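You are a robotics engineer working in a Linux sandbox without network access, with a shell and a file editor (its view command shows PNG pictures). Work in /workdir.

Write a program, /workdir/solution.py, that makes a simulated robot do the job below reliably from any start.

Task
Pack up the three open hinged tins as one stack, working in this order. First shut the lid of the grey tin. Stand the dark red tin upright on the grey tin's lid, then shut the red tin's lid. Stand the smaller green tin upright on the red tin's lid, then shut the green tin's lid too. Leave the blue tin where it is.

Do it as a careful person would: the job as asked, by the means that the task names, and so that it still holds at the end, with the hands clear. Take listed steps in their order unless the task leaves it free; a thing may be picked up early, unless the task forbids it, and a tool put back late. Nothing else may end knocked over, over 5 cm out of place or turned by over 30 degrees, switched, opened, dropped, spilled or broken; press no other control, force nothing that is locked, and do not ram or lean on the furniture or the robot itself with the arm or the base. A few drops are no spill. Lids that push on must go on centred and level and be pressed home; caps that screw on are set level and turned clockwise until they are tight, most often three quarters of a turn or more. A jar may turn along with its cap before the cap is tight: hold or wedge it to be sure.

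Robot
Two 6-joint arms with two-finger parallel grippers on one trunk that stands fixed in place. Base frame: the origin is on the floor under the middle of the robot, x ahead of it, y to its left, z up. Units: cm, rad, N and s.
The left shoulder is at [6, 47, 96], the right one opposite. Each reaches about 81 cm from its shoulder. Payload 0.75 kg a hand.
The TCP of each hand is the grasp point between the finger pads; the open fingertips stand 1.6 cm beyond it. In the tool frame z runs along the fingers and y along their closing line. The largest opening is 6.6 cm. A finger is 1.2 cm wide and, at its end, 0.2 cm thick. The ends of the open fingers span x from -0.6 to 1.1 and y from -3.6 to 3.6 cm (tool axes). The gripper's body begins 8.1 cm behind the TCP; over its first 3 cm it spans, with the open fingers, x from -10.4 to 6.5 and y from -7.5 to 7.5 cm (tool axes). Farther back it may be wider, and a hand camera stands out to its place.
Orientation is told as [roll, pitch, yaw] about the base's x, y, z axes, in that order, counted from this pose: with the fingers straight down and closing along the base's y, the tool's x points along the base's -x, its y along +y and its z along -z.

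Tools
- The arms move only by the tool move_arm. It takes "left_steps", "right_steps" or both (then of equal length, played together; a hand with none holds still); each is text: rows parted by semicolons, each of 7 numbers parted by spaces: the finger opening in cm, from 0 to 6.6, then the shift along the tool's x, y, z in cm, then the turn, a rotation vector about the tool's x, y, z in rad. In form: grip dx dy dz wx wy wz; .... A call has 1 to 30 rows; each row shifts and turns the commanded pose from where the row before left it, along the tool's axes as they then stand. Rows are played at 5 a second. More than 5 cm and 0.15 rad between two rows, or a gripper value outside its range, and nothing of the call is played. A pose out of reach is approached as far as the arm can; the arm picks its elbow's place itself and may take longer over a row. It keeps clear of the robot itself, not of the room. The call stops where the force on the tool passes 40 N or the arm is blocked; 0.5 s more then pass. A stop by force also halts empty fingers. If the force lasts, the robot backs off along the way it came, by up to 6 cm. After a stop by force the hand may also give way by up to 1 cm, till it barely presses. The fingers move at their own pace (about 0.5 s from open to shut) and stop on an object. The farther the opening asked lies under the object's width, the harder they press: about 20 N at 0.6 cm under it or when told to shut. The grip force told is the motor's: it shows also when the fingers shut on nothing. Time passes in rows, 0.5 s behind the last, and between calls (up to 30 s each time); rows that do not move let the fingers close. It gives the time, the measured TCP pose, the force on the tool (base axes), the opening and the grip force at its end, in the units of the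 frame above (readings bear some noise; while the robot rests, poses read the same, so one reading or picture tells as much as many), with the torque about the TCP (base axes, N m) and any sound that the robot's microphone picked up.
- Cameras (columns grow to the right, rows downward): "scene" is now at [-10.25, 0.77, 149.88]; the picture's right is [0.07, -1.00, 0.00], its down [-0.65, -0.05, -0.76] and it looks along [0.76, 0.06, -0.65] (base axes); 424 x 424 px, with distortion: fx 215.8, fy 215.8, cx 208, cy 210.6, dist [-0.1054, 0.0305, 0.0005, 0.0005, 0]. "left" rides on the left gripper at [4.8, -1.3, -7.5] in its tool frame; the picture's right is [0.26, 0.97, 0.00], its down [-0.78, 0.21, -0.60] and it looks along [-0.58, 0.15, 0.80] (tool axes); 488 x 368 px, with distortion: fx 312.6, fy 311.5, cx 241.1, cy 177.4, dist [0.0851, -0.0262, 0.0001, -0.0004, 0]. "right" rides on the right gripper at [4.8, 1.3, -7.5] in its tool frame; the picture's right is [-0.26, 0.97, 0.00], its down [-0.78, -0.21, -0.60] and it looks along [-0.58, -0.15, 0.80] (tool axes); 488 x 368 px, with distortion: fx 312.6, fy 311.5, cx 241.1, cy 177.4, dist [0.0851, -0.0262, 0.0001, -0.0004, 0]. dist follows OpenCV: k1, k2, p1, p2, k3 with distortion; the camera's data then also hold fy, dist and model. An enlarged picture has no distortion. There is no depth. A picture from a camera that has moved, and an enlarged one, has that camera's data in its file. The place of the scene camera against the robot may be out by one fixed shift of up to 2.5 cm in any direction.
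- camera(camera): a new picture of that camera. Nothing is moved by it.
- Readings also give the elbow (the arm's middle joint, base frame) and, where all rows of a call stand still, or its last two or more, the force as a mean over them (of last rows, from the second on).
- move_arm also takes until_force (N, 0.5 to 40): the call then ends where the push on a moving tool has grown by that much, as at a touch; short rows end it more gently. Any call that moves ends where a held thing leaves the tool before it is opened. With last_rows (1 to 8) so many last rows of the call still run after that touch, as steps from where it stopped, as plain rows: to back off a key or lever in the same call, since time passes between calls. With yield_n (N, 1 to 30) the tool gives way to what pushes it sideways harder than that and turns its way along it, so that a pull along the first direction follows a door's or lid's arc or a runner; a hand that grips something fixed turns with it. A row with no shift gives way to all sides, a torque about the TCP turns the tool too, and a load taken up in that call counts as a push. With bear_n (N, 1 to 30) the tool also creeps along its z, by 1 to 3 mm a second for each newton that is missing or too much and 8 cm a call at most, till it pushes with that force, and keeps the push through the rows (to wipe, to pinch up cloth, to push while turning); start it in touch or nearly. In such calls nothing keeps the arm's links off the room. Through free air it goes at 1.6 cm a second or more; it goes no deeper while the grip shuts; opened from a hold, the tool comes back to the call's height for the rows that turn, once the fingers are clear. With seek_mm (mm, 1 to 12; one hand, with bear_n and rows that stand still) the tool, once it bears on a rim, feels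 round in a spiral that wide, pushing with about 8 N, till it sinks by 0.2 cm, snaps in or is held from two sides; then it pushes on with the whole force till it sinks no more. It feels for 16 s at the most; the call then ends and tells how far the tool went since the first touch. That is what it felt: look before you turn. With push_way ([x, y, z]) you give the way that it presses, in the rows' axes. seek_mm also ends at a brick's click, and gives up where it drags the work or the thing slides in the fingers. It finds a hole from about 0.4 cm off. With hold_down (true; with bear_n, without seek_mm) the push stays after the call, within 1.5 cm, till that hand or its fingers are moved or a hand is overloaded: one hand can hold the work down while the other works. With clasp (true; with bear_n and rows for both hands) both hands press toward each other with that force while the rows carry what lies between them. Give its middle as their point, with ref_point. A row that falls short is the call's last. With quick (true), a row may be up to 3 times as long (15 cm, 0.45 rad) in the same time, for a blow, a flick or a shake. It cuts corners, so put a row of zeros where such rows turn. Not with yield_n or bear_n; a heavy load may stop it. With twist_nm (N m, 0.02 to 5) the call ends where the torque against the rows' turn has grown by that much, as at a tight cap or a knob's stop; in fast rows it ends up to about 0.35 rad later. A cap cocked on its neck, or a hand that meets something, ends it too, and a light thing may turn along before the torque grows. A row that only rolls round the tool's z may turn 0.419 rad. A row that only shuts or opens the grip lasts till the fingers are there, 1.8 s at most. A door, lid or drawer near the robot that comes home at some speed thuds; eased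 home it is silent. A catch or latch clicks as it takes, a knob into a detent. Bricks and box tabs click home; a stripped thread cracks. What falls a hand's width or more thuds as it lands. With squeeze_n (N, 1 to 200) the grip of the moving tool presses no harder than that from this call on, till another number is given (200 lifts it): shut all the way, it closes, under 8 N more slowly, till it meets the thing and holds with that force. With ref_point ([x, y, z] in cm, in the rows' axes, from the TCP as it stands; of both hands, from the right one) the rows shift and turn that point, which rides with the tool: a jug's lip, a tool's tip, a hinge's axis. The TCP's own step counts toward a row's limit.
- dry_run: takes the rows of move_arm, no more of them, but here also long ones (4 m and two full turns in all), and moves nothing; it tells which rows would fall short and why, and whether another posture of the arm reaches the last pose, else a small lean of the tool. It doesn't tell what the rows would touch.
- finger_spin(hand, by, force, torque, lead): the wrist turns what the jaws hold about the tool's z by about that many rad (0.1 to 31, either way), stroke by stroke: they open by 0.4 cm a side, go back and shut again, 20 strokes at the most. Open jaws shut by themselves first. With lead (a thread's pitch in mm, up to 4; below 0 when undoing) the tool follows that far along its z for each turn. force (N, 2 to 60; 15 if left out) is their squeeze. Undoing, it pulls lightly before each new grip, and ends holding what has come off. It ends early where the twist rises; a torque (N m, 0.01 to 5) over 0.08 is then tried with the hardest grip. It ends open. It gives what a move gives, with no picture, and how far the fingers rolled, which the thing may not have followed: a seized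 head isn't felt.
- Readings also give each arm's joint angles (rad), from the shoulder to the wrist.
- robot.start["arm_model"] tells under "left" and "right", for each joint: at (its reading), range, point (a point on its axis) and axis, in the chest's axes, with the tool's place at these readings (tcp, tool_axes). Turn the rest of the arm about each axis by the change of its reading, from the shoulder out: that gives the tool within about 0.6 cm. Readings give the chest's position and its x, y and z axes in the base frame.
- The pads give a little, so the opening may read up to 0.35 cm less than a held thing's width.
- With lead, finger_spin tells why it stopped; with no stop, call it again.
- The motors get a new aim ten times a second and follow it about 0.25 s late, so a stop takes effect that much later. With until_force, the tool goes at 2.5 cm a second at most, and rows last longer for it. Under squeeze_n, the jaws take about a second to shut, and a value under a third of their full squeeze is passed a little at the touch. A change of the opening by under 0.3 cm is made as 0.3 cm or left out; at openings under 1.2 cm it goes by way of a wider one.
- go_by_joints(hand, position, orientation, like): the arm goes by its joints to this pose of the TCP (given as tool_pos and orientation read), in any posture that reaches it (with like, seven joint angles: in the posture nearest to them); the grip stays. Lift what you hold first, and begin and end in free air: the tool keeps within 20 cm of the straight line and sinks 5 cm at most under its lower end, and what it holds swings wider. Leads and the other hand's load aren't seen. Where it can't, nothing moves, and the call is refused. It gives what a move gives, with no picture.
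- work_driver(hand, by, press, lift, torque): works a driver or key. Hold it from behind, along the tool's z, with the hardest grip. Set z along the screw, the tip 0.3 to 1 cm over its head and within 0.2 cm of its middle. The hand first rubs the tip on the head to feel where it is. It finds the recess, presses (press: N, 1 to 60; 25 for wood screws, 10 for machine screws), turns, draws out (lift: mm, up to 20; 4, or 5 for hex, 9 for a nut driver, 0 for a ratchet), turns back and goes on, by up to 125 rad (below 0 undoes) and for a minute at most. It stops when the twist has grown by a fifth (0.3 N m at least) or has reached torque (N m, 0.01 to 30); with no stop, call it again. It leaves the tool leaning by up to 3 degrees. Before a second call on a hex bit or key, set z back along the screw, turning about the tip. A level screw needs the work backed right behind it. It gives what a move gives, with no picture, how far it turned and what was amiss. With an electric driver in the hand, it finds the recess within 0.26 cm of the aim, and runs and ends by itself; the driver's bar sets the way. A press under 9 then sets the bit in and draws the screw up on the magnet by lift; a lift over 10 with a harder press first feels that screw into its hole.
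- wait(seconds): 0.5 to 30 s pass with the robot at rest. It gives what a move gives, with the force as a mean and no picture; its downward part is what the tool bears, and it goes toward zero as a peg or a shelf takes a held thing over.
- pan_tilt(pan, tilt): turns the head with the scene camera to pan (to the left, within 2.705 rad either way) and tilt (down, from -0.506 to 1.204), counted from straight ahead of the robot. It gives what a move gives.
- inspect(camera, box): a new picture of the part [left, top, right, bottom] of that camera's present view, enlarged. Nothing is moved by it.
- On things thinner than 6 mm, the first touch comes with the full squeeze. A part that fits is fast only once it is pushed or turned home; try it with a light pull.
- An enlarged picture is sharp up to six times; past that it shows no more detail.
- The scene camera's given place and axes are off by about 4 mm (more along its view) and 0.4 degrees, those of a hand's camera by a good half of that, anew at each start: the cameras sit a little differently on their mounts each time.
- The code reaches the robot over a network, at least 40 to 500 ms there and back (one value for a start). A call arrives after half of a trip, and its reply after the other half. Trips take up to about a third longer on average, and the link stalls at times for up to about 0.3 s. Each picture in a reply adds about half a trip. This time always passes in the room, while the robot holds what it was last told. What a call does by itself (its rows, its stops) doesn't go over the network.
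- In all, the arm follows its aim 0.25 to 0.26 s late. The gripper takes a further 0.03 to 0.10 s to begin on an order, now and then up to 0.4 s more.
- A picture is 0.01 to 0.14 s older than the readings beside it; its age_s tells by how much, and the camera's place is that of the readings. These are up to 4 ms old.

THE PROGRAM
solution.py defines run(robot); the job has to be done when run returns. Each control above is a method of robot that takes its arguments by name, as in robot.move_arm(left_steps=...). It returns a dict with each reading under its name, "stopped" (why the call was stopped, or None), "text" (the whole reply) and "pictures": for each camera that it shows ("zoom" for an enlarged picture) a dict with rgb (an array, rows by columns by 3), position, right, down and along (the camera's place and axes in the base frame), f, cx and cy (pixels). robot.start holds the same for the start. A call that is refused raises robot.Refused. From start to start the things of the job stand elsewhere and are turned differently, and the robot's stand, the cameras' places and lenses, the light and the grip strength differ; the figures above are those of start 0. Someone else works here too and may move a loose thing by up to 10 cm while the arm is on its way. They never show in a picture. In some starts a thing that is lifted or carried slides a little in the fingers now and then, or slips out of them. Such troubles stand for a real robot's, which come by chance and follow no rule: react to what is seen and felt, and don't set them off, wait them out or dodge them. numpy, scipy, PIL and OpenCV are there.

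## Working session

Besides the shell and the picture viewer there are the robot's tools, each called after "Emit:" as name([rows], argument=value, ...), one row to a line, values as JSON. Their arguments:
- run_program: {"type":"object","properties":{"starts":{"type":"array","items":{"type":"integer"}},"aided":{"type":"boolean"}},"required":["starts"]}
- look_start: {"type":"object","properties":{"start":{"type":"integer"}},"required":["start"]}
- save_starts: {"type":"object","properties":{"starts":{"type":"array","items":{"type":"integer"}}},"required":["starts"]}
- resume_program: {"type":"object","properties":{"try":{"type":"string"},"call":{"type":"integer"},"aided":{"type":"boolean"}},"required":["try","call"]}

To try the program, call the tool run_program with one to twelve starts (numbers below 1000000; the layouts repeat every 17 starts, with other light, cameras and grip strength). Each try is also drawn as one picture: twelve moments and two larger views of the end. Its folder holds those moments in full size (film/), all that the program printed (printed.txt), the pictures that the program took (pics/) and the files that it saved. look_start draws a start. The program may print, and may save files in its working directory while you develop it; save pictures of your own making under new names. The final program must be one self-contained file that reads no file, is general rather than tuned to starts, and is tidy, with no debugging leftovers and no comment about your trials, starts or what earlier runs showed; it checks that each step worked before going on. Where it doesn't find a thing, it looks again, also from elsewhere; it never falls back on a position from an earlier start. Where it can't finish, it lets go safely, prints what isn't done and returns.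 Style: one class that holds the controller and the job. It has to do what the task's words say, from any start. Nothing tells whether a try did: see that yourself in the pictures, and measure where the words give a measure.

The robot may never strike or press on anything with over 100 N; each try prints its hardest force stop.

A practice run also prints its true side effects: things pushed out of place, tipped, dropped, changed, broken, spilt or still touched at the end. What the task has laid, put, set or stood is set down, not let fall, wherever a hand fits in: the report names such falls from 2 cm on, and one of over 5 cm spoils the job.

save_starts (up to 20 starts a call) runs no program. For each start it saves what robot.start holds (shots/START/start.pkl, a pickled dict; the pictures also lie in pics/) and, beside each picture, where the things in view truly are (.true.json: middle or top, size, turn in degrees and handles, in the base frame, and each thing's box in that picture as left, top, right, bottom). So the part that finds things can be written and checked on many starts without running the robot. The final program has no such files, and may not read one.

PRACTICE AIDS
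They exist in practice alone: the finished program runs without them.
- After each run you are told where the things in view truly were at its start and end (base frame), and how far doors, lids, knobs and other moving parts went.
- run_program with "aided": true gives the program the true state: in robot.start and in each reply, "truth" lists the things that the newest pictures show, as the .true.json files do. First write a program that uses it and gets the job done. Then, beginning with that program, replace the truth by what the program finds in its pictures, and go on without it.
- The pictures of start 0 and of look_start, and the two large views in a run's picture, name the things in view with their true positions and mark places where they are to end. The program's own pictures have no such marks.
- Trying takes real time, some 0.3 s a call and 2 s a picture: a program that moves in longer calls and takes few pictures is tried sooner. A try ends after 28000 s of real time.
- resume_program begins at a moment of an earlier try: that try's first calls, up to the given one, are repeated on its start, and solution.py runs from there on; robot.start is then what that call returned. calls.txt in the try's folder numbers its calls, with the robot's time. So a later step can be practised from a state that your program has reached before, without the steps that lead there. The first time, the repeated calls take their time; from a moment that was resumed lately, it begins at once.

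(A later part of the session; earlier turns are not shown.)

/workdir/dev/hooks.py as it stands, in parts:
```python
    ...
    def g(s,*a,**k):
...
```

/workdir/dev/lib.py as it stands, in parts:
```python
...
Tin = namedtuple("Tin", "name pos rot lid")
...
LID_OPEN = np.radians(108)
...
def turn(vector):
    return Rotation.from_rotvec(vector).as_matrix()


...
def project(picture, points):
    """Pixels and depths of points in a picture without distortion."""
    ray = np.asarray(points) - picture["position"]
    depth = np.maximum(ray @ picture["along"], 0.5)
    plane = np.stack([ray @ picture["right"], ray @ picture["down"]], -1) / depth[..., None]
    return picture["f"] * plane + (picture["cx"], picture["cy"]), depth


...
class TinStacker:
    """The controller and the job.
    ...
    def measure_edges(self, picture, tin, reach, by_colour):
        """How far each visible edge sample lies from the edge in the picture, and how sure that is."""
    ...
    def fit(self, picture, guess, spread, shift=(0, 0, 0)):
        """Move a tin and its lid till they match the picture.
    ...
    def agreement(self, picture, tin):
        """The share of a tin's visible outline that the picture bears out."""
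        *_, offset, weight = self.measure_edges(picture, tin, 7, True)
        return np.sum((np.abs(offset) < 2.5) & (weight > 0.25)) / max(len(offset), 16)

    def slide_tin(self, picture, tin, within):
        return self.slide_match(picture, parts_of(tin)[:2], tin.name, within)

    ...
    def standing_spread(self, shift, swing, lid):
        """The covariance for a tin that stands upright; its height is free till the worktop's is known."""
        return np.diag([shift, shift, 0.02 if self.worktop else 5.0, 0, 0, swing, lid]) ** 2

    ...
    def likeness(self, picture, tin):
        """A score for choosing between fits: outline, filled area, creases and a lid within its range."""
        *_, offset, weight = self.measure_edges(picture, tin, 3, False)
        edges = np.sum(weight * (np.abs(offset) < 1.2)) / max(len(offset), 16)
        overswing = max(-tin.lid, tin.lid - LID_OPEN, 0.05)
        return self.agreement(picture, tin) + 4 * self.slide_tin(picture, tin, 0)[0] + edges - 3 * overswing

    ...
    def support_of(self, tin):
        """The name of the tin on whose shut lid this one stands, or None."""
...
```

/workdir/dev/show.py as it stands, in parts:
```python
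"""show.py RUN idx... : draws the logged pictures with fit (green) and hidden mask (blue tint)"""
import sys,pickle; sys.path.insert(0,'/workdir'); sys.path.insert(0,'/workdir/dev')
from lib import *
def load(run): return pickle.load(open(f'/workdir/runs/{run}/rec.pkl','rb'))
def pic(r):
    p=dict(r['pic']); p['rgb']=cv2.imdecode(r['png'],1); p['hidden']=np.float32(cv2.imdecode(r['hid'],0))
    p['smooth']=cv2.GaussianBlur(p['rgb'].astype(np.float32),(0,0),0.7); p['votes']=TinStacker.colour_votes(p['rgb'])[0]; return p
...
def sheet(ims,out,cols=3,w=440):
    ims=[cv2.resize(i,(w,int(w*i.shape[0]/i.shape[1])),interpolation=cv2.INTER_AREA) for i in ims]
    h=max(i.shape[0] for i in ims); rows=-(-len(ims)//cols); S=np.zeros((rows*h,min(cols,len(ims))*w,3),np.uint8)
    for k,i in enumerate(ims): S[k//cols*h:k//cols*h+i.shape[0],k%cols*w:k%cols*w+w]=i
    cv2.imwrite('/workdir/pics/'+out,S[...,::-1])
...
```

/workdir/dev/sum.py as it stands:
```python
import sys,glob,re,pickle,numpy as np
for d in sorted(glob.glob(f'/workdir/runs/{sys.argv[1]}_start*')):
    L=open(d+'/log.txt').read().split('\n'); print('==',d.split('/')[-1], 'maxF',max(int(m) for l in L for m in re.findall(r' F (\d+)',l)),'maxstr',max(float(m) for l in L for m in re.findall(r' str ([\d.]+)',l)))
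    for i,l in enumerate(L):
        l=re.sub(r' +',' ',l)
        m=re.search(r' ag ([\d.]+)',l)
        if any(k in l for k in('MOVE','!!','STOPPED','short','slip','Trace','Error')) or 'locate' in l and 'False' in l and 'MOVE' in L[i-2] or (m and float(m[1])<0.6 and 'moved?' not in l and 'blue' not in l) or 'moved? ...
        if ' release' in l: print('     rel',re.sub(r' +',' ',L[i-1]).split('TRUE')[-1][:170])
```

Emit:
run_program(starts=[142855,149030,3681,972552,7628,235053,863581,241758,186478,973668,187184,324009])

```text
start 142855: the program ran to its end; ended at 302 s after 231 calls; force stops 0; side effects: none; picture: runs/023_start142855/film.png
truly, at the start (base frame, cm): pocket change tin lid middle [40.1, 5.0, 101.4], turned to 108.0 degrees (shut 0.0, open 108.0); mending tin middle [44.4, 23.0, 94.2], turned 90.0 degrees; mending tin lid middle [38.1, 23.0, 101.4], turned to 108.0 degrees (shut 0.0, open 108.0); plant label tin middle [51.7, -18.8, 94.7], turned -172.0 degrees; plant label tin lid middle [52.5, -24.4, 101.9], turned to 108.0 degrees (shut 0.0, open 108.0); thread spool middle [45.7, 18.1, 93.6], turned 97.0 degrees; plant label middle [52.1, -20.5, 92.0], turned -172.0 degrees; plant label middle [51.8, -18.5, 92.0], turned -172.0 degrees
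truly, at the end (base frame, cm): pocket change tin lid middle [46.6, 5.0, 97.3], turned to -0.0 degrees (shut 0.0, open 108.0); mending tin middle [46.9, 4.8, 100.5], turned 90.0 degrees; mending tin lid middle [47.1, 4.8, 103.6], turned to -0.0 degrees (shut 0.0, open 108.0); plant label tin middle [47.4, 5.0, 107.3], turned 90.0 degrees; plant label tin lid middle [47.6, 5.0, 110.9], turned to -0.0 degrees (shut 0.0, open 108.0)
truly, parts that move: pocket change tin lid turns from 0 (shut) to 108 (open) degrees: 108 at the start, -0 to 108 on the way, -0 at the end; mending tin lid turns from 0 (shut) to 108 (open) degrees: 108 at the start, -0 to 108 on the way, -0 at the end; plant label tin lid turns from 0 (shut) to 108 (open) degrees: 108 at the start, -0 to 108 on the way, -0 at the end; flower bulb tin lid turns from 0 (shut) to 108 (open) degrees: -0 at the start, -0 to -0 on the way, -0 at the end; food box cabinet drawer slides from 0 (shut) to 392 (open) mm: 0 at the start, 0 to 0 on the way, 0 at the end; pan cabinet drawer slides from 0 (shut) to 392 (open) mm: 0 at the start, 0 to 0 on the way, 0 at the end
The three tins are stacked and shut.

start 149030: the program ran to its end; ended at 307 s after 225 calls; force stops 0; side effects: none; picture: runs/023_start149030/film.png
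truly, at the start (base frame, cm): pocket change tin lid middle [46.7, 15.0, 101.4], turned to 108.0 degrees (shut 0.0, open 108.0); mending tin middle [51.0, 33.0, 94.2], turned 90.0 degrees; mending tin lid middle [44.7, 33.0, 101.4], turned to 108.0 degrees (shut 0.0, open 108.0); plant label tin middle [50.3, -5.0, 94.7], turned 19.0 degrees; plant label tin lid middle [48.5, 0.3, 101.9], turned to 108.0 degrees (shut 0.0, open 108.0); thread spool middle [52.3, 28.1, 93.6], turned 97.0 degrees; thread spool middle [52.3, 32.4, 93.6], turned 83.0 degrees; pocket change tin middle [53.0, 15.0, 94.2], turned 90.0 degrees
truly, at the end (base frame, cm): pocket change tin lid middle [53.2, 15.0, 97.3], turned to -0.0 degrees (shut 0.0, open 108.0); mending tin middle [52.9, 15.0, 100.5], turned 89.0 degrees; mending tin lid middle [53.1, 15.0, 103.6], turned to -0.0 degrees (shut 0.0, open 108.0); plant label tin middle [53.4, 15.1, 107.3], turned 88.0 degrees; plant label tin lid middle [53.6, 15.1, 110.9], turned to -0.0 degrees (shut 0.0, open 108.0)
truly, parts that move: pocket change tin lid turns from 0 (shut) to 108 (open) degrees: 108 at the start, -0 to 108 on the way, -0 at the end; mending tin lid turns from 0 (shut) to 108 (open) degrees: 108 at the start, -0 to 108 on the way, -0 at the end; plant label tin lid turns from 0 (shut) to 108 (open) degrees: 108 at the start, -0 to 108 on the way, -0 at the end; food box cabinet drawer slides from 0 (shut) to 392 (open) mm: 0 at the start, 0 to 0 on the way, 0 at the end; flower bulb tin lid turns from 0 (shut) to 108 (open) degrees: -0 at the start, -0 to -0 on the way, -0 at the end; pan cabinet drawer slides from 0 (shut) to 392 (open) mm: 0 at the start, 0 to 0 on the way, 0 at the end
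The three tins are stacked and shut.

start 3681: the program ran to its end; ended at 255 s after 189 calls; force stops 0; side effects: none; picture: runs/023_start3681/film.png
truly, at the start (base frame, cm): pocket change tin lid middle [46.7, -10.4, 101.4], turned to 108.0 degrees (shut 0.0, open 108.0); mending tin middle [51.0, 7.6, 94.2], turned 90.0 degrees; mending tin lid middle [44.7, 7.6, 101.4], turned to 108.0 degrees (shut 0.0, open 108.0); plant label tin middle [44.3, -34.2, 94.7], turned 48.0 degrees; plant label tin lid middle [40.2, -30.4, 101.9], turned to 108.0 degrees (shut 0.0, open 108.0); pocket change tin middle [53.0, -10.4, 94.2], turned 90.0 degrees; pan cabinet drawer middle [48.5, 39.0, 77.0], slid to 0.0 (shut 0.0, open 39.2)
truly, at the end (base frame, cm): pocket change tin lid middle [53.2, -10.4, 97.3], turned to -0.0 degrees (shut 0.0, open 108.0); mending tin middle [52.9, -10.3, 100.5], turned 90.0 degrees; mending tin lid middle [53.1, -10.3, 103.6], turned to -0.0 degrees (shut 0.0, open 108.0); plant label tin middle [53.1, -10.2, 107.3], turned 91.0 degrees; plant label tin lid middle [53.3, -10.2, 110.9], turned to -0.0 degrees (shut 0.0, open 108.0)
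truly, parts that move: pocket change tin lid turns from 0 (shut) to 108 (open) degrees: 108 at the start, -0 to 108 on the way, -0 at the end; mending tin lid turns from 0 (shut) to 108 (open) degrees: 108 at the start, -0 to 108 on the way, -0 at the end; plant label tin lid turns from 0 (shut) to 108 (open) degrees: 108 at the start, -0 to 108 on the way, -0 at the end; pan cabinet drawer slides from 0 (shut) to 392 (open) mm: 0 at the start, 0 to 0 on the way, 0 at the end; food box cabinet drawer slides from 0 (shut) to 392 (open) mm: 0 at the start, 0 to 0 on the way, 0 at the end; flower bulb tin lid turns from 0 (shut) to 108 (open) degrees: -0 at the start, -0 to -0 on the way, -0 at the end
The three tins are stacked and shut.

start 972552: the program ran to its end; ended at 342 s after 223 calls; force stops 0; side effects: none; picture: runs/023_start972552/film.png
truly, at the start (base frame, cm): pocket change tin lid middle [46.7, 10.0, 101.4], turned to 108.0 degrees (shut 0.0, open 108.0); mending tin middle [51.0, 28.0, 94.2], turned 90.0 degrees; mending tin lid middle [44.7, 28.0, 101.4], turned to 108.0 degrees (shut 0.0, open 108.0); plant label tin middle [49.7, -9.4, 94.7], turned 61.0 degrees; plant label tin lid middle [44.8, -6.7, 101.9], turned to 108.0 degrees (shut 0.0, open 108.0); thread spool middle [52.3, 23.1, 93.6], turned 97.0 degrees; thread spool middle [52.3, 27.4, 93.6], turned 83.0 degrees; pocket change tin middle [53.0, 10.0, 94.2], turned 90.0 degrees
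truly, at the end (base frame, cm): pocket change tin lid middle [53.2, 10.0, 97.3], turned to -0.0 degrees (shut 0.0, open 108.0); mending tin middle [53.3, 9.8, 100.5], turned 90.0 degrees; mending tin lid middle [53.5, 9.8, 103.6], turned to -0.0 degrees (shut 0.0, open 108.0); plant label tin middle [53.7, 9.8, 107.3], turned 90.0 degrees; plant label tin lid middle [53.9, 9.8, 110.9], turned to -0.0 degrees (shut 0.0, open 108.0)
truly, parts that move: pocket change tin lid turns from 0 (shut) to 108 (open) degrees: 108 at the start, -0 to 108 on the way, -0 at the end; mending tin lid turns from 0 (shut) to 108 (open) degrees: 108 at the start, -0 to 108 on the way, -0 at the end; plant label tin lid turns from 0 (shut) to 108 (open) degrees: 108 at the start, -0 to 108 on the way, -0 at the end; food box cabinet drawer slides from 0 (shut) to 392 (open) mm: 0 at the start, 0 to 0 on the way, 0 at the end; flower bulb tin lid turns from 0 (shut) to 108 (open) degrees: -0 at the start, -0 to -0 on the way, -0 at the end; pan cabinet drawer slides from 0 (shut) to 392 (open) mm: 0 at the start, 0 to 0 on the way, 0 at the end
The three tins are stacked and shut.

start 7628: the program ran to its end; ended at 238 s after 200 calls; force stops 0; side effects: none; picture: runs/023_start7628/film.png
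truly, at the start (base frame, cm): pocket change tin lid middle [46.7, 12.1, 101.4], turned to 108.0 degrees (shut 0.0, open 108.0); mending tin middle [51.0, 30.1, 94.2], turned 90.0 degrees; mending tin lid middle [44.7, 30.1, 101.4], turned to 108.0 degrees (shut 0.0, open 108.0); plant label tin middle [37.8, -10.3, 94.7], turned 83.0 degrees; plant label tin lid middle [32.2, -9.6, 101.9], turned to 108.0 degrees (shut 0.0, open 108.0); thread spool middle [52.3, 25.2, 93.6], turned 97.0 degrees; thread spool middle [52.3, 29.5, 93.6], turned 83.0 degrees; pocket change tin middle [53.0, 12.1, 94.2], turned 90.0 degrees
truly, at the end (base frame, cm): pocket change tin lid middle [53.1, 12.2, 97.3], turned to -0.0 degrees (shut 0.0, open 108.0); mending tin middle [53.7, 12.3, 100.5], turned 90.0 degrees; mending tin lid middle [53.8, 12.3, 103.6], turned to -0.0 degrees (shut 0.0, open 108.0); plant label tin middle [54.7, 12.4, 107.3], turned 89.0 degrees; plant label tin lid middle [54.9, 12.4, 110.9], turned to -0.0 degrees (shut 0.0, open 108.0)
truly, parts that move: pocket change tin lid turns from 0 (shut) to 108 (open) degrees: 108 at the start, -0 to 108 on the way, -0 at the end; mending tin lid turns from 0 (shut) to 108 (open) degrees: 108 at the start, -0 to 108 on the way, -0 at the end; plant label tin lid turns from 0 (shut) to 108 (open) degrees: 108 at the start, -0 to 108 on the way, -0 at the end; food box cabinet drawer slides from 0 (shut) to 392 (open) mm: 0 at the start, 0 to 0 on the way, 0 at the end; flower bulb tin lid turns from 0 (shut) to 108 (open) degrees: -0 at the start, -0 to -0 on the way, -0 at the end; pan cabinet drawer slides from 0 (shut) to 392 (open) mm: 0 at the start, 0 to 0 on the way, 0 at the end
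the blue tin cannot be found
The three tins are stacked and shut.

start 235053: the program ran to its end; ended at 343 s after 277 calls; force stops 0; side effects: none; picture: runs/023_start235053/film.png
truly, at the start (base frame, cm): pocket change tin lid middle [43.3, 5.0, 101.4], turned to 108.0 degrees (shut 0.0, open 108.0); mending tin middle [47.6, 23.0, 94.2], turned 90.0 degrees; mending tin lid middle [41.3, 23.0, 101.4], turned to 108.0 degrees (shut 0.0, open 108.0); plant label tin middle [45.9, -23.5, 94.7], turned -69.0 degrees; plant label tin lid middle [51.1, -21.5, 101.9], turned to 108.0 degrees (shut 0.0, open 108.0); plant label middle [47.4, -22.7, 92.0], turned -69.0 degrees
truly, at the end (base frame, cm): pocket change tin lid middle [49.8, 5.0, 97.3], turned to -0.0 degrees (shut 0.0, open 108.0); mending tin middle [50.4, 5.0, 100.5], turned 90.0 degrees; mending tin lid middle [50.6, 5.0, 103.6], turned to -0.0 degrees (shut 0.0, open 108.0); plant label tin middle [51.5, 4.9, 107.3], turned 91.0 degrees; plant label tin lid middle [51.7, 4.9, 110.9], turned to -0.0 degrees (shut 0.0, open 108.0)
truly, parts that move: pocket change tin lid turns from 0 (shut) to 108 (open) degrees: 108 at the start, -0 to 108 on the way, -0 at the end; mending tin lid turns from 0 (shut) to 108 (open) degrees: 108 at the start, -0 to 108 on the way, -0 at the end; plant label tin lid turns from 0 (shut) to 108 (open) degrees: 108 at the start, -0 to 108 on the way, -0 at the end; flower bulb tin lid turns from 0 (shut) to 108 (open) degrees: -0 at the start, -0 to -0 on the way, -0 at the end; food box cabinet drawer slides from 0 (shut) to 392 (open) mm: 0 at the start, 0 to 0 on the way, 0 at the end; pan cabinet drawer slides from 0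 (shut) to 392 (open) mm: 0 at the start, 0 to 0 on the way, 0 at the end
Setback: the red tin has moved
The three tins are stacked and shut.

start 863581: the program ran to its end; ended at 260 s after 202 calls; force stops 0; side effects: none; picture: runs/023_start863581/film.png
truly, at the start (base frame, cm): pocket change tin lid middle [40.4, 5.0, 101.4], turned to 108.0 degrees (shut 0.0, open 108.0); mending tin middle [44.7, 23.0, 94.2], turned 90.0 degrees; mending tin lid middle [38.4, 23.0, 101.4], turned to 108.0 degrees (shut 0.0, open 108.0); plant label tin middle [45.5, -23.4, 94.7], turned 92.0 degrees; plant label tin lid middle [39.9, -23.6, 101.9], turned to 108.0 degrees (shut 0.0, open 108.0); thread spool middle [46.0, 18.1, 93.6], turned 97.0 degrees; pan cabinet drawer middle [48.5, 39.0, 77.0], slid to 0.0 (shut 0.0, open 39.2)
truly, at the end (base frame, cm): pocket change tin lid middle [46.9, 5.1, 97.3], turned to -0.0 degrees (shut 0.0, open 108.0); mending tin middle [47.3, 4.9, 100.5], turned 90.0 degrees; mending tin lid middle [47.5, 4.9, 103.6], turned to -0.0 degrees (shut 0.0, open 108.0); plant label tin middle [47.8, 4.9, 107.3], turned 90.0 degrees; plant label tin lid middle [48.0, 4.9, 110.9], turned to -0.0 degrees (shut 0.0, open 108.0)
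truly, parts that move: pocket change tin lid turns from 0 (shut) to 108 (open) degrees: 108 at the start, -0 to 108 on the way, -0 at the end; mending tin lid turns from 0 (shut) to 108 (open) degrees: 108 at the start, -0 to 108 on the way, -0 at the end; plant label tin lid turns from 0 (shut) to 108 (open) degrees: 108 at the start, -0 to 108 on the way, -0 at the end; pan cabinet drawer slides from 0 (shut) to 392 (open) mm: 0 at the start, 0 to 0 on the way, 0 at the end; flower bulb tin lid turns from 0 (shut) to 108 (open) degrees: -0 at the start, -0 to -0 on the way, -0 at the end; food box cabinet drawer slides from 0 (shut) to 392 (open) mm: 0 at the start, 0 to 0 on the way, 0 at the end
The three tins are stacked and shut.

start 241758: the program ran to its end; ended at 269 s after 221 calls; force stops 0; side effects: none; picture: runs/023_start241758/film.png
truly, at the start (base frame, cm): pocket change tin lid middle [46.7, 12.0, 101.4], turned to 108.0 degrees (shut 0.0, open 108.0); mending tin middle [51.0, 30.0, 94.2], turned 90.0 degrees; mending tin lid middle [44.7, 30.0, 101.4], turned to 108.0 degrees (shut 0.0, open 108.0); plant label tin middle [50.8, -8.7, 94.7], turned 34.0 degrees; plant label tin lid middle [47.6, -4.1, 101.9], turned to 108.0 degrees (shut 0.0, open 108.0); thread spool middle [52.3, 25.1, 93.6], turned 97.0 degrees; thread spool middle [52.3, 29.4, 93.6], turned 83.0 degrees; pocket change tin middle [53.0, 12.0, 94.2], turned 90.0 degrees
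truly, at the end (base frame, cm): pocket change tin lid middle [53.2, 12.0, 97.3], turned to -0.0 degrees (shut 0.0, open 108.0); mending tin middle [53.4, 11.7, 100.5], turned 90.0 degrees; mending tin lid middle [53.5, 11.7, 103.6], turned to -0.0 degrees (shut 0.0, open 108.0); plant label tin middle [53.4, 11.5, 107.3], turned 89.0 degrees; plant label tin lid middle [53.6, 11.5, 110.9], turned to -0.0 degrees (shut 0.0, open 108.0)
truly, parts that move: pocket change tin lid turns from 0 (shut) to 108 (open) degrees: 108 at the start, -0 to 108 on the way, -0 at the end; mending tin lid turns from 0 (shut) to 108 (open) degrees: 108 at the start, -0 to 108 on the way, -0 at the end; plant label tin lid turns from 0 (shut) to 108 (open) degrees: 108 at the start, -0 to 108 on the way, -0 at the end; food box cabinet drawer slides from 0 (shut) to 392 (open) mm: 0 at the start, 0 to 0 on the way, 0 at the end; flower bulb tin lid turns from 0 (shut) to 108 (open) degrees: -0 at the start, -0 to -0 on the way, -0 at the end; pan cabinet drawer slides from 0 (shut) to 392 (open) mm: 0 at the start, 0 to 0 on the way, 0 at the end
The three tins are stacked and shut.

start 186478: the program ran to its end; ended at 278 s after 235 calls; force stops 0; side effects: none; picture: runs/023_start186478/film.png
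truly, at the start (base frame, cm): pocket change tin lid middle [32.1, 5.0, 101.4], turned to 108.0 degrees (shut 0.0, open 108.0); mending tin middle [36.4, 23.0, 94.2], turned 90.0 degrees; mending tin lid middle [30.1, 23.0, 101.4], turned to 108.0 degrees (shut 0.0, open 108.0); plant label tin middle [40.3, -14.2, 94.7], turned -10.0 degrees; plant label tin lid middle [41.3, -8.7, 101.9], turned to 108.0 degrees (shut 0.0, open 108.0); thread spool middle [37.7, 22.4, 93.6], turned 83.0 degrees; thread spool middle [37.7, 18.1, 93.6], turned 97.0 degrees; plant label middle [39.8, -16.4, 92.0], turned -10.0 degrees; plant label middle [40.1, -14.5, 92.0], turned -9.0 degrees; plant label middle [40.4, -12.5, 92.0], turned -10.0 degrees; pan cabinet drawer middle [48.5, 39.0, 77.0], slid to 0.0 (shut 0.0, open 39.2)
truly, at the end (base frame, cm): pocket change tin lid middle [38.6, 5.0, 97.3], turned to -0.0 degrees (shut 0.0, open 108.0); mending tin middle [39.0, 4.8, 100.5], turned 90.0 degrees; mending tin lid middle [39.1, 4.8, 103.6], turned to -0.0 degrees (shut 0.0, open 108.0); plant label tin middle [39.6, 4.9, 107.3], turned 89.0 degrees; plant label tin lid middle [39.8, 4.9, 110.9], turned to -0.0 degrees (shut 0.0, open 108.0)
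truly, parts that move: pocket change tin lid turns from 0 (shut) to 108 (open) degrees: 108 at the start, -0 to 108 on the way, -0 at the end; mending tin lid turns from 0 (shut) to 108 (open) degrees: 108 at the start, -0 to 108 on the way, -0 at the end; plant label tin lid turns from 0 (shut) to 108 (open) degrees: 108 at the start, -0 to 108 on the way, -0 at the end; pan cabinet drawer slides from 0 (shut) to 392 (open) mm: 0 at the start, 0 to 0 on the way, 0 at the end; flower bulb tin lid turns from 0 (shut) to 108 (open) degrees: -0 at the start, -0 to -0 on the way, -0 at the end; food box cabinet drawer slides from 0 (shut) to 392 (open) mm: 0 at the start, 0 to 0 on the way, 0 at the end
The three tins are stacked and shut.

start 973668: the program ran to its end; ended at 274 s after 223 calls; force stops 0; side effects: none; picture: runs/023_start973668/film.png
truly, at the start (base frame, cm): pocket change tin lid middle [28.5, 5.0, 101.4], turned to 108.0 degrees (shut 0.0, open 108.0); mending tin middle [32.8, 23.0, 94.2], turned 90.0 degrees; mending tin lid middle [26.5, 23.0, 101.4], turned to 108.0 degrees (shut 0.0, open 108.0); plant label tin middle [43.7, -21.3, 94.7], turned 54.0 degrees; plant label tin lid middle [39.1, -18.0, 101.9], turned to 108.0 degrees (shut 0.0, open 108.0); thread spool middle [34.1, 18.1, 93.6], turned 97.0 degrees; pan cabinet drawer middle [48.5, 39.0, 77.0], slid to 0.0 (shut 0.0, open 39.2)
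truly, at the end (base frame, cm): pocket change tin lid middle [35.0, 5.0, 97.3], turned to -0.0 degrees (shut 0.0, open 108.0); mending tin middle [35.0, 5.0, 100.5], turned 89.0 degrees; mending tin lid middle [35.2, 5.0, 103.6], turned to -0.0 degrees (shut 0.0, open 108.0); plant label tin middle [35.6, 5.4, 107.3], turned 89.0 degrees; plant label tin lid middle [35.8, 5.4, 110.9], turned to -0.0 degrees (shut 0.0, open 108.0)
truly, parts that move: pocket change tin lid turns from 0 (shut) to 108 (open) degrees: 108 at the start, -0 to 108 on the way, -0 at the end; mending tin lid turns from 0 (shut) to 108 (open) degrees: 108 at the start, -0 to 108 on the way, -0 at the end; plant label tin lid turns from 0 (shut) to 108 (open) degrees: 108 at the start, -0 to 108 on the way, -0 at the end; pan cabinet drawer slides from 0 (shut) to 392 (open) mm: 0 at the start, 0 to 0 on the way, 0 at the end; flower bulb tin lid turns from 0 (shut) to 108 (open) degrees: -0 at the start, -0 to -0 on the way, -0 at the end; food box cabinet drawer slides from 0 (shut) to 392 (open) mm: 0 at the start, 0 to 0 on the way, 0 at the end
The three tins are stacked and shut.

start 187184: the program ran to its end; ended at 374 s after 232 calls; force stops 0; side effects: none; picture: runs/023_start187184/film.png
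truly, at the start (base frame, cm): pocket change tin lid middle [46.7, 0.1, 101.4], turned to 108.0 degrees (shut 0.0, open 108.0); mending tin middle [51.0, 18.1, 94.2], turned 90.0 degrees; mending tin lid middle [44.7, 18.1, 101.4], turned to 108.0 degrees (shut 0.0, open 108.0); plant label tin middle [60.3, -21.8, 94.7], turned 33.0 degrees; plant label tin lid middle [57.3, -17.1, 101.9], turned to 108.0 degrees (shut 0.0, open 108.0); pan cabinet drawer middle [48.5, 49.0, 77.0], slid to 0.0 (shut 0.0, open 39.2)
truly, at the end (base frame, cm): pocket change tin lid middle [53.2, 0.1, 97.3], turned to -0.0 degrees (shut 0.0, open 108.0); mending tin middle [53.2, -0.2, 100.5], turned 90.0 degrees; mending tin lid middle [53.4, -0.2, 103.6], turned to -0.0 degrees (shut 0.0, open 108.0); plant label tin middle [53.8, -0.1, 107.3], turned 90.0 degrees; plant label tin lid middle [54.0, -0.1, 110.9], turned to -0.0 degrees (shut 0.0, open 108.0)
truly, parts that move: pocket change tin lid turns from 0 (shut) to 108 (open) degrees: 108 at the start, -0 to 108 on the way, -0 at the end; mending tin lid turns from 0 (shut) to 108 (open) degrees: 108 at the start, -0 to 108 on the way, -0 at the end; plant label tin lid turns from 0 (shut) to 108 (open) degrees: 108 at the start, -0 to 108 on the way, -0 at the end; pan cabinet drawer slides from 0 (shut) to 392 (open) mm: 0 at the start, 0 to 0 on the way, 0 at the end; food box cabinet drawer slides from 0 (shut) to 392 (open) mm: 0 at the start, 0 to 0 on the way, 0 at the end; flower bulb tin lid turns from 0 (shut) to 108 (open) degrees: -0 at the start, -0 to -0 on the way, -0 at the end
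The three tins are stacked and shut.

start 324009: the program ran to its end; ended at 319 s after 274 calls; force stops 0; side effects: none; picture: runs/023_start324009/film.png
truly, at the start (base frame, cm): pocket change tin lid middle [42.9, 10.0, 101.4], turned to 108.0 degrees (shut 0.0, open 108.0); mending tin middle [47.2, 28.0, 94.2], turned 90.0 degrees; mending tin lid middle [40.9, 28.0, 101.4], turned to 108.0 degrees (shut 0.0, open 108.0); plant label tin middle [54.7, -18.3, 94.7], turned 113.0 degrees; plant label tin lid middle [49.5, -20.5, 101.9], turned to 108.0 degrees (shut 0.0, open 108.0); thread spool middle [48.5, 23.1, 93.6], turned 97.0 degrees; thread spool middle [48.5, 27.4, 93.6], turned 83.0 degrees; pocket change tin middle [49.2, 10.0, 94.2], turned 90.0 degrees
truly, at the end (base frame, cm): pocket change tin lid middle [49.4, 10.0, 97.3], turned to -0.0 degrees (shut 0.0, open 108.0); mending tin middle [49.4, 9.8, 100.5], turned 87.0 degrees; mending tin lid middle [49.6, 9.8, 103.6], turned to -0.0 degrees (shut 0.0, open 108.0); plant label tin middle [50.0, 10.0, 107.3], turned 87.0 degrees; plant label tin lid middle [50.2, 10.0, 110.9], turned to -0.0 degrees (shut 0.0, open 108.0)
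truly, parts that move: pocket change tin lid turns from 0 (shut) to 108 (open) degrees: 108 at the start, -0 to 108 on the way, -0 at the end; mending tin lid turns from 0 (shut) to 108 (open) degrees: 108 at the start, -0 to 108 on the way, -0 at the end; plant label tin lid turns from 0 (shut) to 108 (open) degrees: 108 at the start, -0 to 108 on the way, -0 at the end; flower bulb tin lid turns from 0 (shut) to 108 (open) degrees: -0 at the start, -0 to -0 on the way, -0 at the end; food box cabinet drawer slides from 0 (shut) to 392 (open) mm: 0 at the start, 0 to 0 on the way, 0 at the end; pan cabinet drawer slides from 0 (shut) to 392 (open) mm: 0 at the start, 0 to 0 on the way, 0 at the end
The three tins are stacked and shut.
```

```bash
cd /workdir; python3 dev/sum.py 023 | grep -v "MOVE\|  rel\|locate" | cut -c1-140; grep -h "heard" runs/023_*/log.txt | awk '{print $3,$4,$5,$6}' | sort | uniq -c
```

```text
== 023_start142855 maxF 27 maxstr 0.8
== 023_start149030 maxF 30 maxstr 0.77
== 023_start186478 maxF 27 maxstr 0.77
 205.7 held#65 green [ 38.31 -17.82 94.86] yaw -0.2 tilt 0.6 lid 106.3 ag 0.06 w 0.65
== 023_start187184 maxF 29 maxstr 0.96
== 023_start235053 maxF 32 maxstr 1.03
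 76.8 held#32 red [48.11 21.63 93.89] yaw 90.3 tilt 1.7 lid 107.7 ag 0.57 w 0.65
 93.1 held#39 red [50.45 3.5 99.71] yaw 89.8 tilt 0.3 lid 108.2 ag 0.57 w 0.65
 143.9 track#48 False red [51. 3.57 97.79] yaw 91.3 tilt 0.0 lid 0.0 ag 0.47 
 143.9 search#51 red [51.46 3.49 97.8 ] yaw 90.2 tilt 0.0 lid 0.5 ag 0.82 
 224.1 moved?#71 True red [51.46 3.5 97.8 ] yaw 90.1 tilt 0.0 lid 0.5 ag 0.52 w 0.65
 224.1 !! find_again RuntimeError('the red tin has moved')
 243.0 !! move_tin RuntimeError('the red tin has moved')
 243.0 !! stack RuntimeError('the red tin has moved')
== 023_start241758 maxF 26 maxstr 0.78
== 023_start324009 maxF 28 maxstr 1.13
== 023_start3681 maxF 27 maxstr 0.85
== 023_start7628 maxF 25 maxstr 0.76
 13.8 !! search RuntimeError('the blue tin cannot be found')
 102.9 held#50 red [52.84 12.63 98.13] yaw 89.7 tilt 2.1 lid 108.5 ag 0.56 w 0.67
== 023_start863581 maxF 29 maxstr 0.77
 115.4 track#41 False red [46.29 5.47 98.31] yaw 89.3 tilt 0.0 lid 108.6 ag 0.23 
 119.8 search#48 red [46.35 5.51 98.31] yaw 89.6 tilt 0.0 lid 105.8 ag 0.53 
== 023_start972552 maxF 26 maxstr 0.8
 101.7 held#32 red [50.4 28.84 94.02] yaw 90.5 tilt 1.5 lid 107.7 ag 0.54 w 0.65
 125.1 held#39 red [ 53.26 10.62 100.61] yaw 90.6 tilt 0.8 lid 108.5 ag 0.53 w 0.68
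== 023_start973668 maxF 22 maxstr 0.75
     36 heard: thud  
```

```bash
cd /workdir && python3 dev/show.py 023_start186478 65 023_start235053 48 71 023_start863581 41 48 023_start972552 39
```

```text
(no output)
```

View /workdir/pics/s.png

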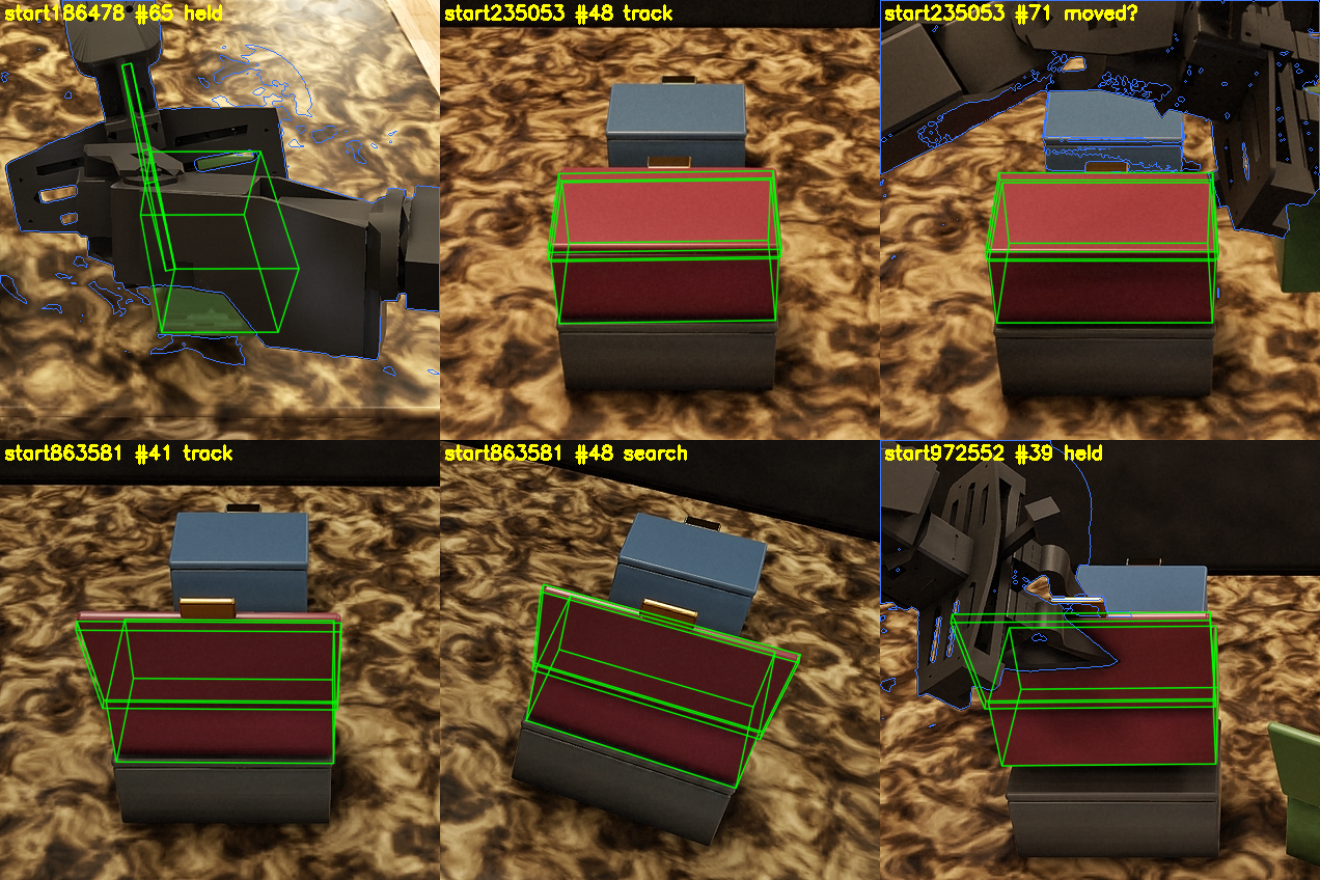

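```bash
cd /workdir && cat > dev/votes.py <<'E'
import sys; sys.path.insert(0,'/workdir/dev')
from show import *
class R: start=pickle.load(open('/workdir/shots/11/start.pkl','rb'))
s=TinStacker(R); ims=[]
for a in sys.argv[1:]:
    if 'start' in a: rec=load(a); continue
    r=rec[int(a)]; p=pic(r); s.worktop=r['worktop']; s.tins={n:Tin(*t) for n,t in r['tins'].items()}; t=Tin(*r['fit'])
    t=s.fit(p,t,s.standing_spread(1.5,.15,.15)) if r['tag']!='held' else t
    im=np.repeat(np.uint8(127+100*p['votes'][t.name])[...,None],3,2).copy()
    pts,n,_,off,w=s.measure_edges(p,t,7,True)
    for q,o,k in zip(project(p,pts)[0],off,w): cv2.circle(im,np.int32(q).tolist(),3,(0,200,0) if abs(o)<2.5 and k>.25 else (255,0,0) if k>.25 else (0,0,255),-1)
    cv2.putText(im,'%s %.2f'%(a,s.agreement(p,t)),(4,18),0,.6,(255,255,0),2); ims.append(im)
    if 1:
        b=project(p,t.pos+t.rot@(0,4.5,0))[0]; c,rw=np.int32(b); print(a,p['rgb'].shape,[tuple(np.int32(p['smooth'][y,c-8:c+8].mean(0)).tolist()) for y in range(rw-14,rw+9,3)])
sheet(ims,'s.png',w=400)
E
python3 dev/votes.py 023_start235053 48 71 023_start863581 41
```

```text
48 (424, 424, 3) [(75, 20, 21), (72, 19, 20), (67, 18, 19), (62, 18, 18), (43, 10, 12), (25, 7, 7), (23, 16, 12), (61, 49, 38)]
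71 (424, 424, 3) [(59, 15, 15), (60, 16, 17), (56, 15, 15), (47, 12, 12), (36, 9, 10), (21, 6, 6), (12, 7, 4), (61, 51, 40)]
41 (424, 424, 3) [(74, 24, 26), (68, 21, 23), (52, 15, 17), (35, 10, 12), (16, 12, 9), (48, 43, 36), (56, 50, 41), (54, 49, 40)]
```

View /workdir/pics/s.png

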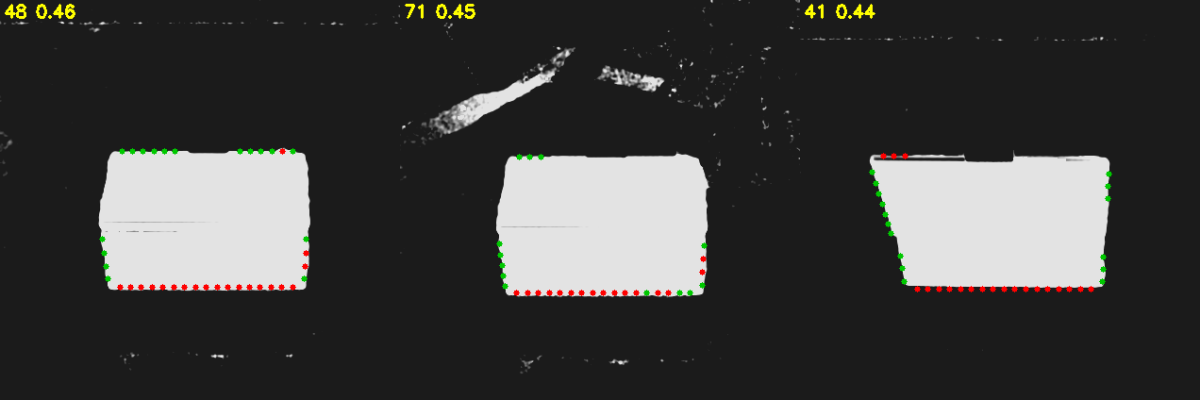

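```bash
cd /workdir && cat > dev/agstat.py <<'E'
import sys,glob,os; sys.path.insert(0,'/workdir/dev')
from show import *
from multiprocessing import Pool
class R: start=pickle.load(open('/workdir/shots/11/start.pkl','rb'))
def ag(s,p,t,tol,reach):
    *_,o,w=s.measure_edges(p,t,reach,True); return np.sum((abs(o)<tol)&(w>.25))/max(len(o),16)
def job(run):
    s=TinStacker(R); out=[]; rng=np.random.default_rng(1)
    for i,r in enumerate(load(run)):
        if r.get('tag')!='track': continue
        t=Tin(*r['fit'])
        if t.name=='blue': continue
        p=pic(r); s.worktop=r['worktop']; s.tins={n:Tin(*x) for n,x in r['tins'].items()}; s.tins[t.name]=t
        cov=any(s.support_of(x)==t.name for x in s.tins.values())
        if cov: continue
        t=s.fit(p,t,s.standing_spread(1.5,.15,.15))
        a=rng.uniform(0,6.28); g=t._replace(pos=t.pos+rng.uniform(3,9)*np.array([np.cos(a),np.sin(a),0]),rot=turn(rng.uniform(-.3,.3)*Z)@t.rot)
        fits=[s.fit(p,g._replace(lid=l),s.standing_spread(1.5,.15,.15)) for l in np.linspace(0,LID_OPEN,5)]
        b=max(fits,key=lambda f:s.likeness(p,f)); wrong=np.linalg.norm(b.pos-t.pos)>.8 or abs(b.lid-t.lid)>.25
        out.append((run,i,t.name,True,ag(s,p,t,2.5,7),ag(s,p,t,5,9),s.slide_tin(p,t,0)[0]))
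        if wrong: out.append((run,i,t.name,False,ag(s,p,b,2.5,7),ag(s,p,b,5,9),s.slide_tin(p,b,0)[0]))
    return out
if __name__=='__main__':
    runs=[os.path.basename(d) for k in('017','019','023') for d in glob.glob(f'/workdir/runs/{k}_start*')]
    res=sum(Pool(os.cpu_count()).map(job,runs),[]); pickle.dump(res,open('/tmp/ag.pkl','wb'))
    for n in('grey','red','green'):
        for ok in(True,False):
            A=np.array([r[4:] for r in res if r[2]==n and r[3]==ok]); q=(0,2,10,50) if ok else (50,90,98,100)
            print(n,ok,len(A),*[np.percentile(A[:,k],q).round(2) for k in range(3)])
E
nproc; time OMP_NUM_THREADS=1 python3 dev/agstat.py
```

```text
2
grey True 84 [0.56 0.56 0.83 0.94] [0.81 0.91 0.94 0.98] [0.84 0.84 0.86 0.88]
grey False 73 [0.21 0.38 0.5  0.53] [0.23 0.42 0.51 0.57] [0.34 0.66 0.75 0.78]
red True 165 [0.44 0.65 0.76 0.9 ] [0.78 0.81 0.9  0.96] [0.84 0.85 0.86 0.89]
red False 120 [0.19 0.45 0.59 0.6 ] [0.24 0.48 0.59 0.64] [0.34 0.77 0.84 0.88]
green True 223 [0.64 0.74 0.78 0.93] [0.83 0.84 0.89 1.  ] [0.82 0.84 0.85 0.9 ]
green False 214 [0.1  0.33 0.41 0.8 ] [0.12 0.35 0.43 0.86] [0.24 0.54 0.66 0.85]
real	1m16.101s
user	2m10.675s
sys	0m0.705s
```

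```bash
cd /workdir && sed -n 1,8p runs/023_start7628/log.txt | cut -c1-150; python3 - <<'E'
import sys; sys.path.insert(0,'/workdir/dev')
from show import *
ims=[]
for run in ('023_start7628','019_start50'):
    rec=load(run)
    idx=[i for i,r in enumerate(rec[:22]) if len(r['tins'])==3][:3]
    for i in idx[1:3]:
        p=pic(rec[i]); ims+= [np.hstack([p['rgb'],np.repeat(np.uint8(127+100*p['votes']['blue'])[...,None],3,2)])]
sheet(ims,'s.png',2,620)
E
```

```text
   2.4    mv l [ 28.  47. 118.] err [ 0.68  0.12 -0.29] 0.8 F 17 str 0.76
   3.5  search#3  red [51.02 31.04 91.66] yaw 89.6 tilt 0.0 lid 107.1 ag 0.85  
   3.5  search#6  green [ 37.43 -10.3   91.47] yaw 82.2 tilt 0.0 lid 107.2 ag 0.98  
   3.5  search#9  grey [52.54 12.48 91.99] yaw 89.7 tilt 0.0 lid 106.5 ag 0.75  
  13.8 !! search RuntimeError('the blue tin cannot be found')
  19.4    mv l [ 27.43  13.22 116.66] err [-0.67  0.2   0.07] 1.0 F 22 str 0.62
  19.4  locate#27 left True [-0.62  0.63  0.82] [ 1.01  0.16 -1.09]
  23.0    mv l [ 27.38  47.63 118.82] err [ 0.7  -0.33 -0.23] 0.8 F 15 str 0.73
```

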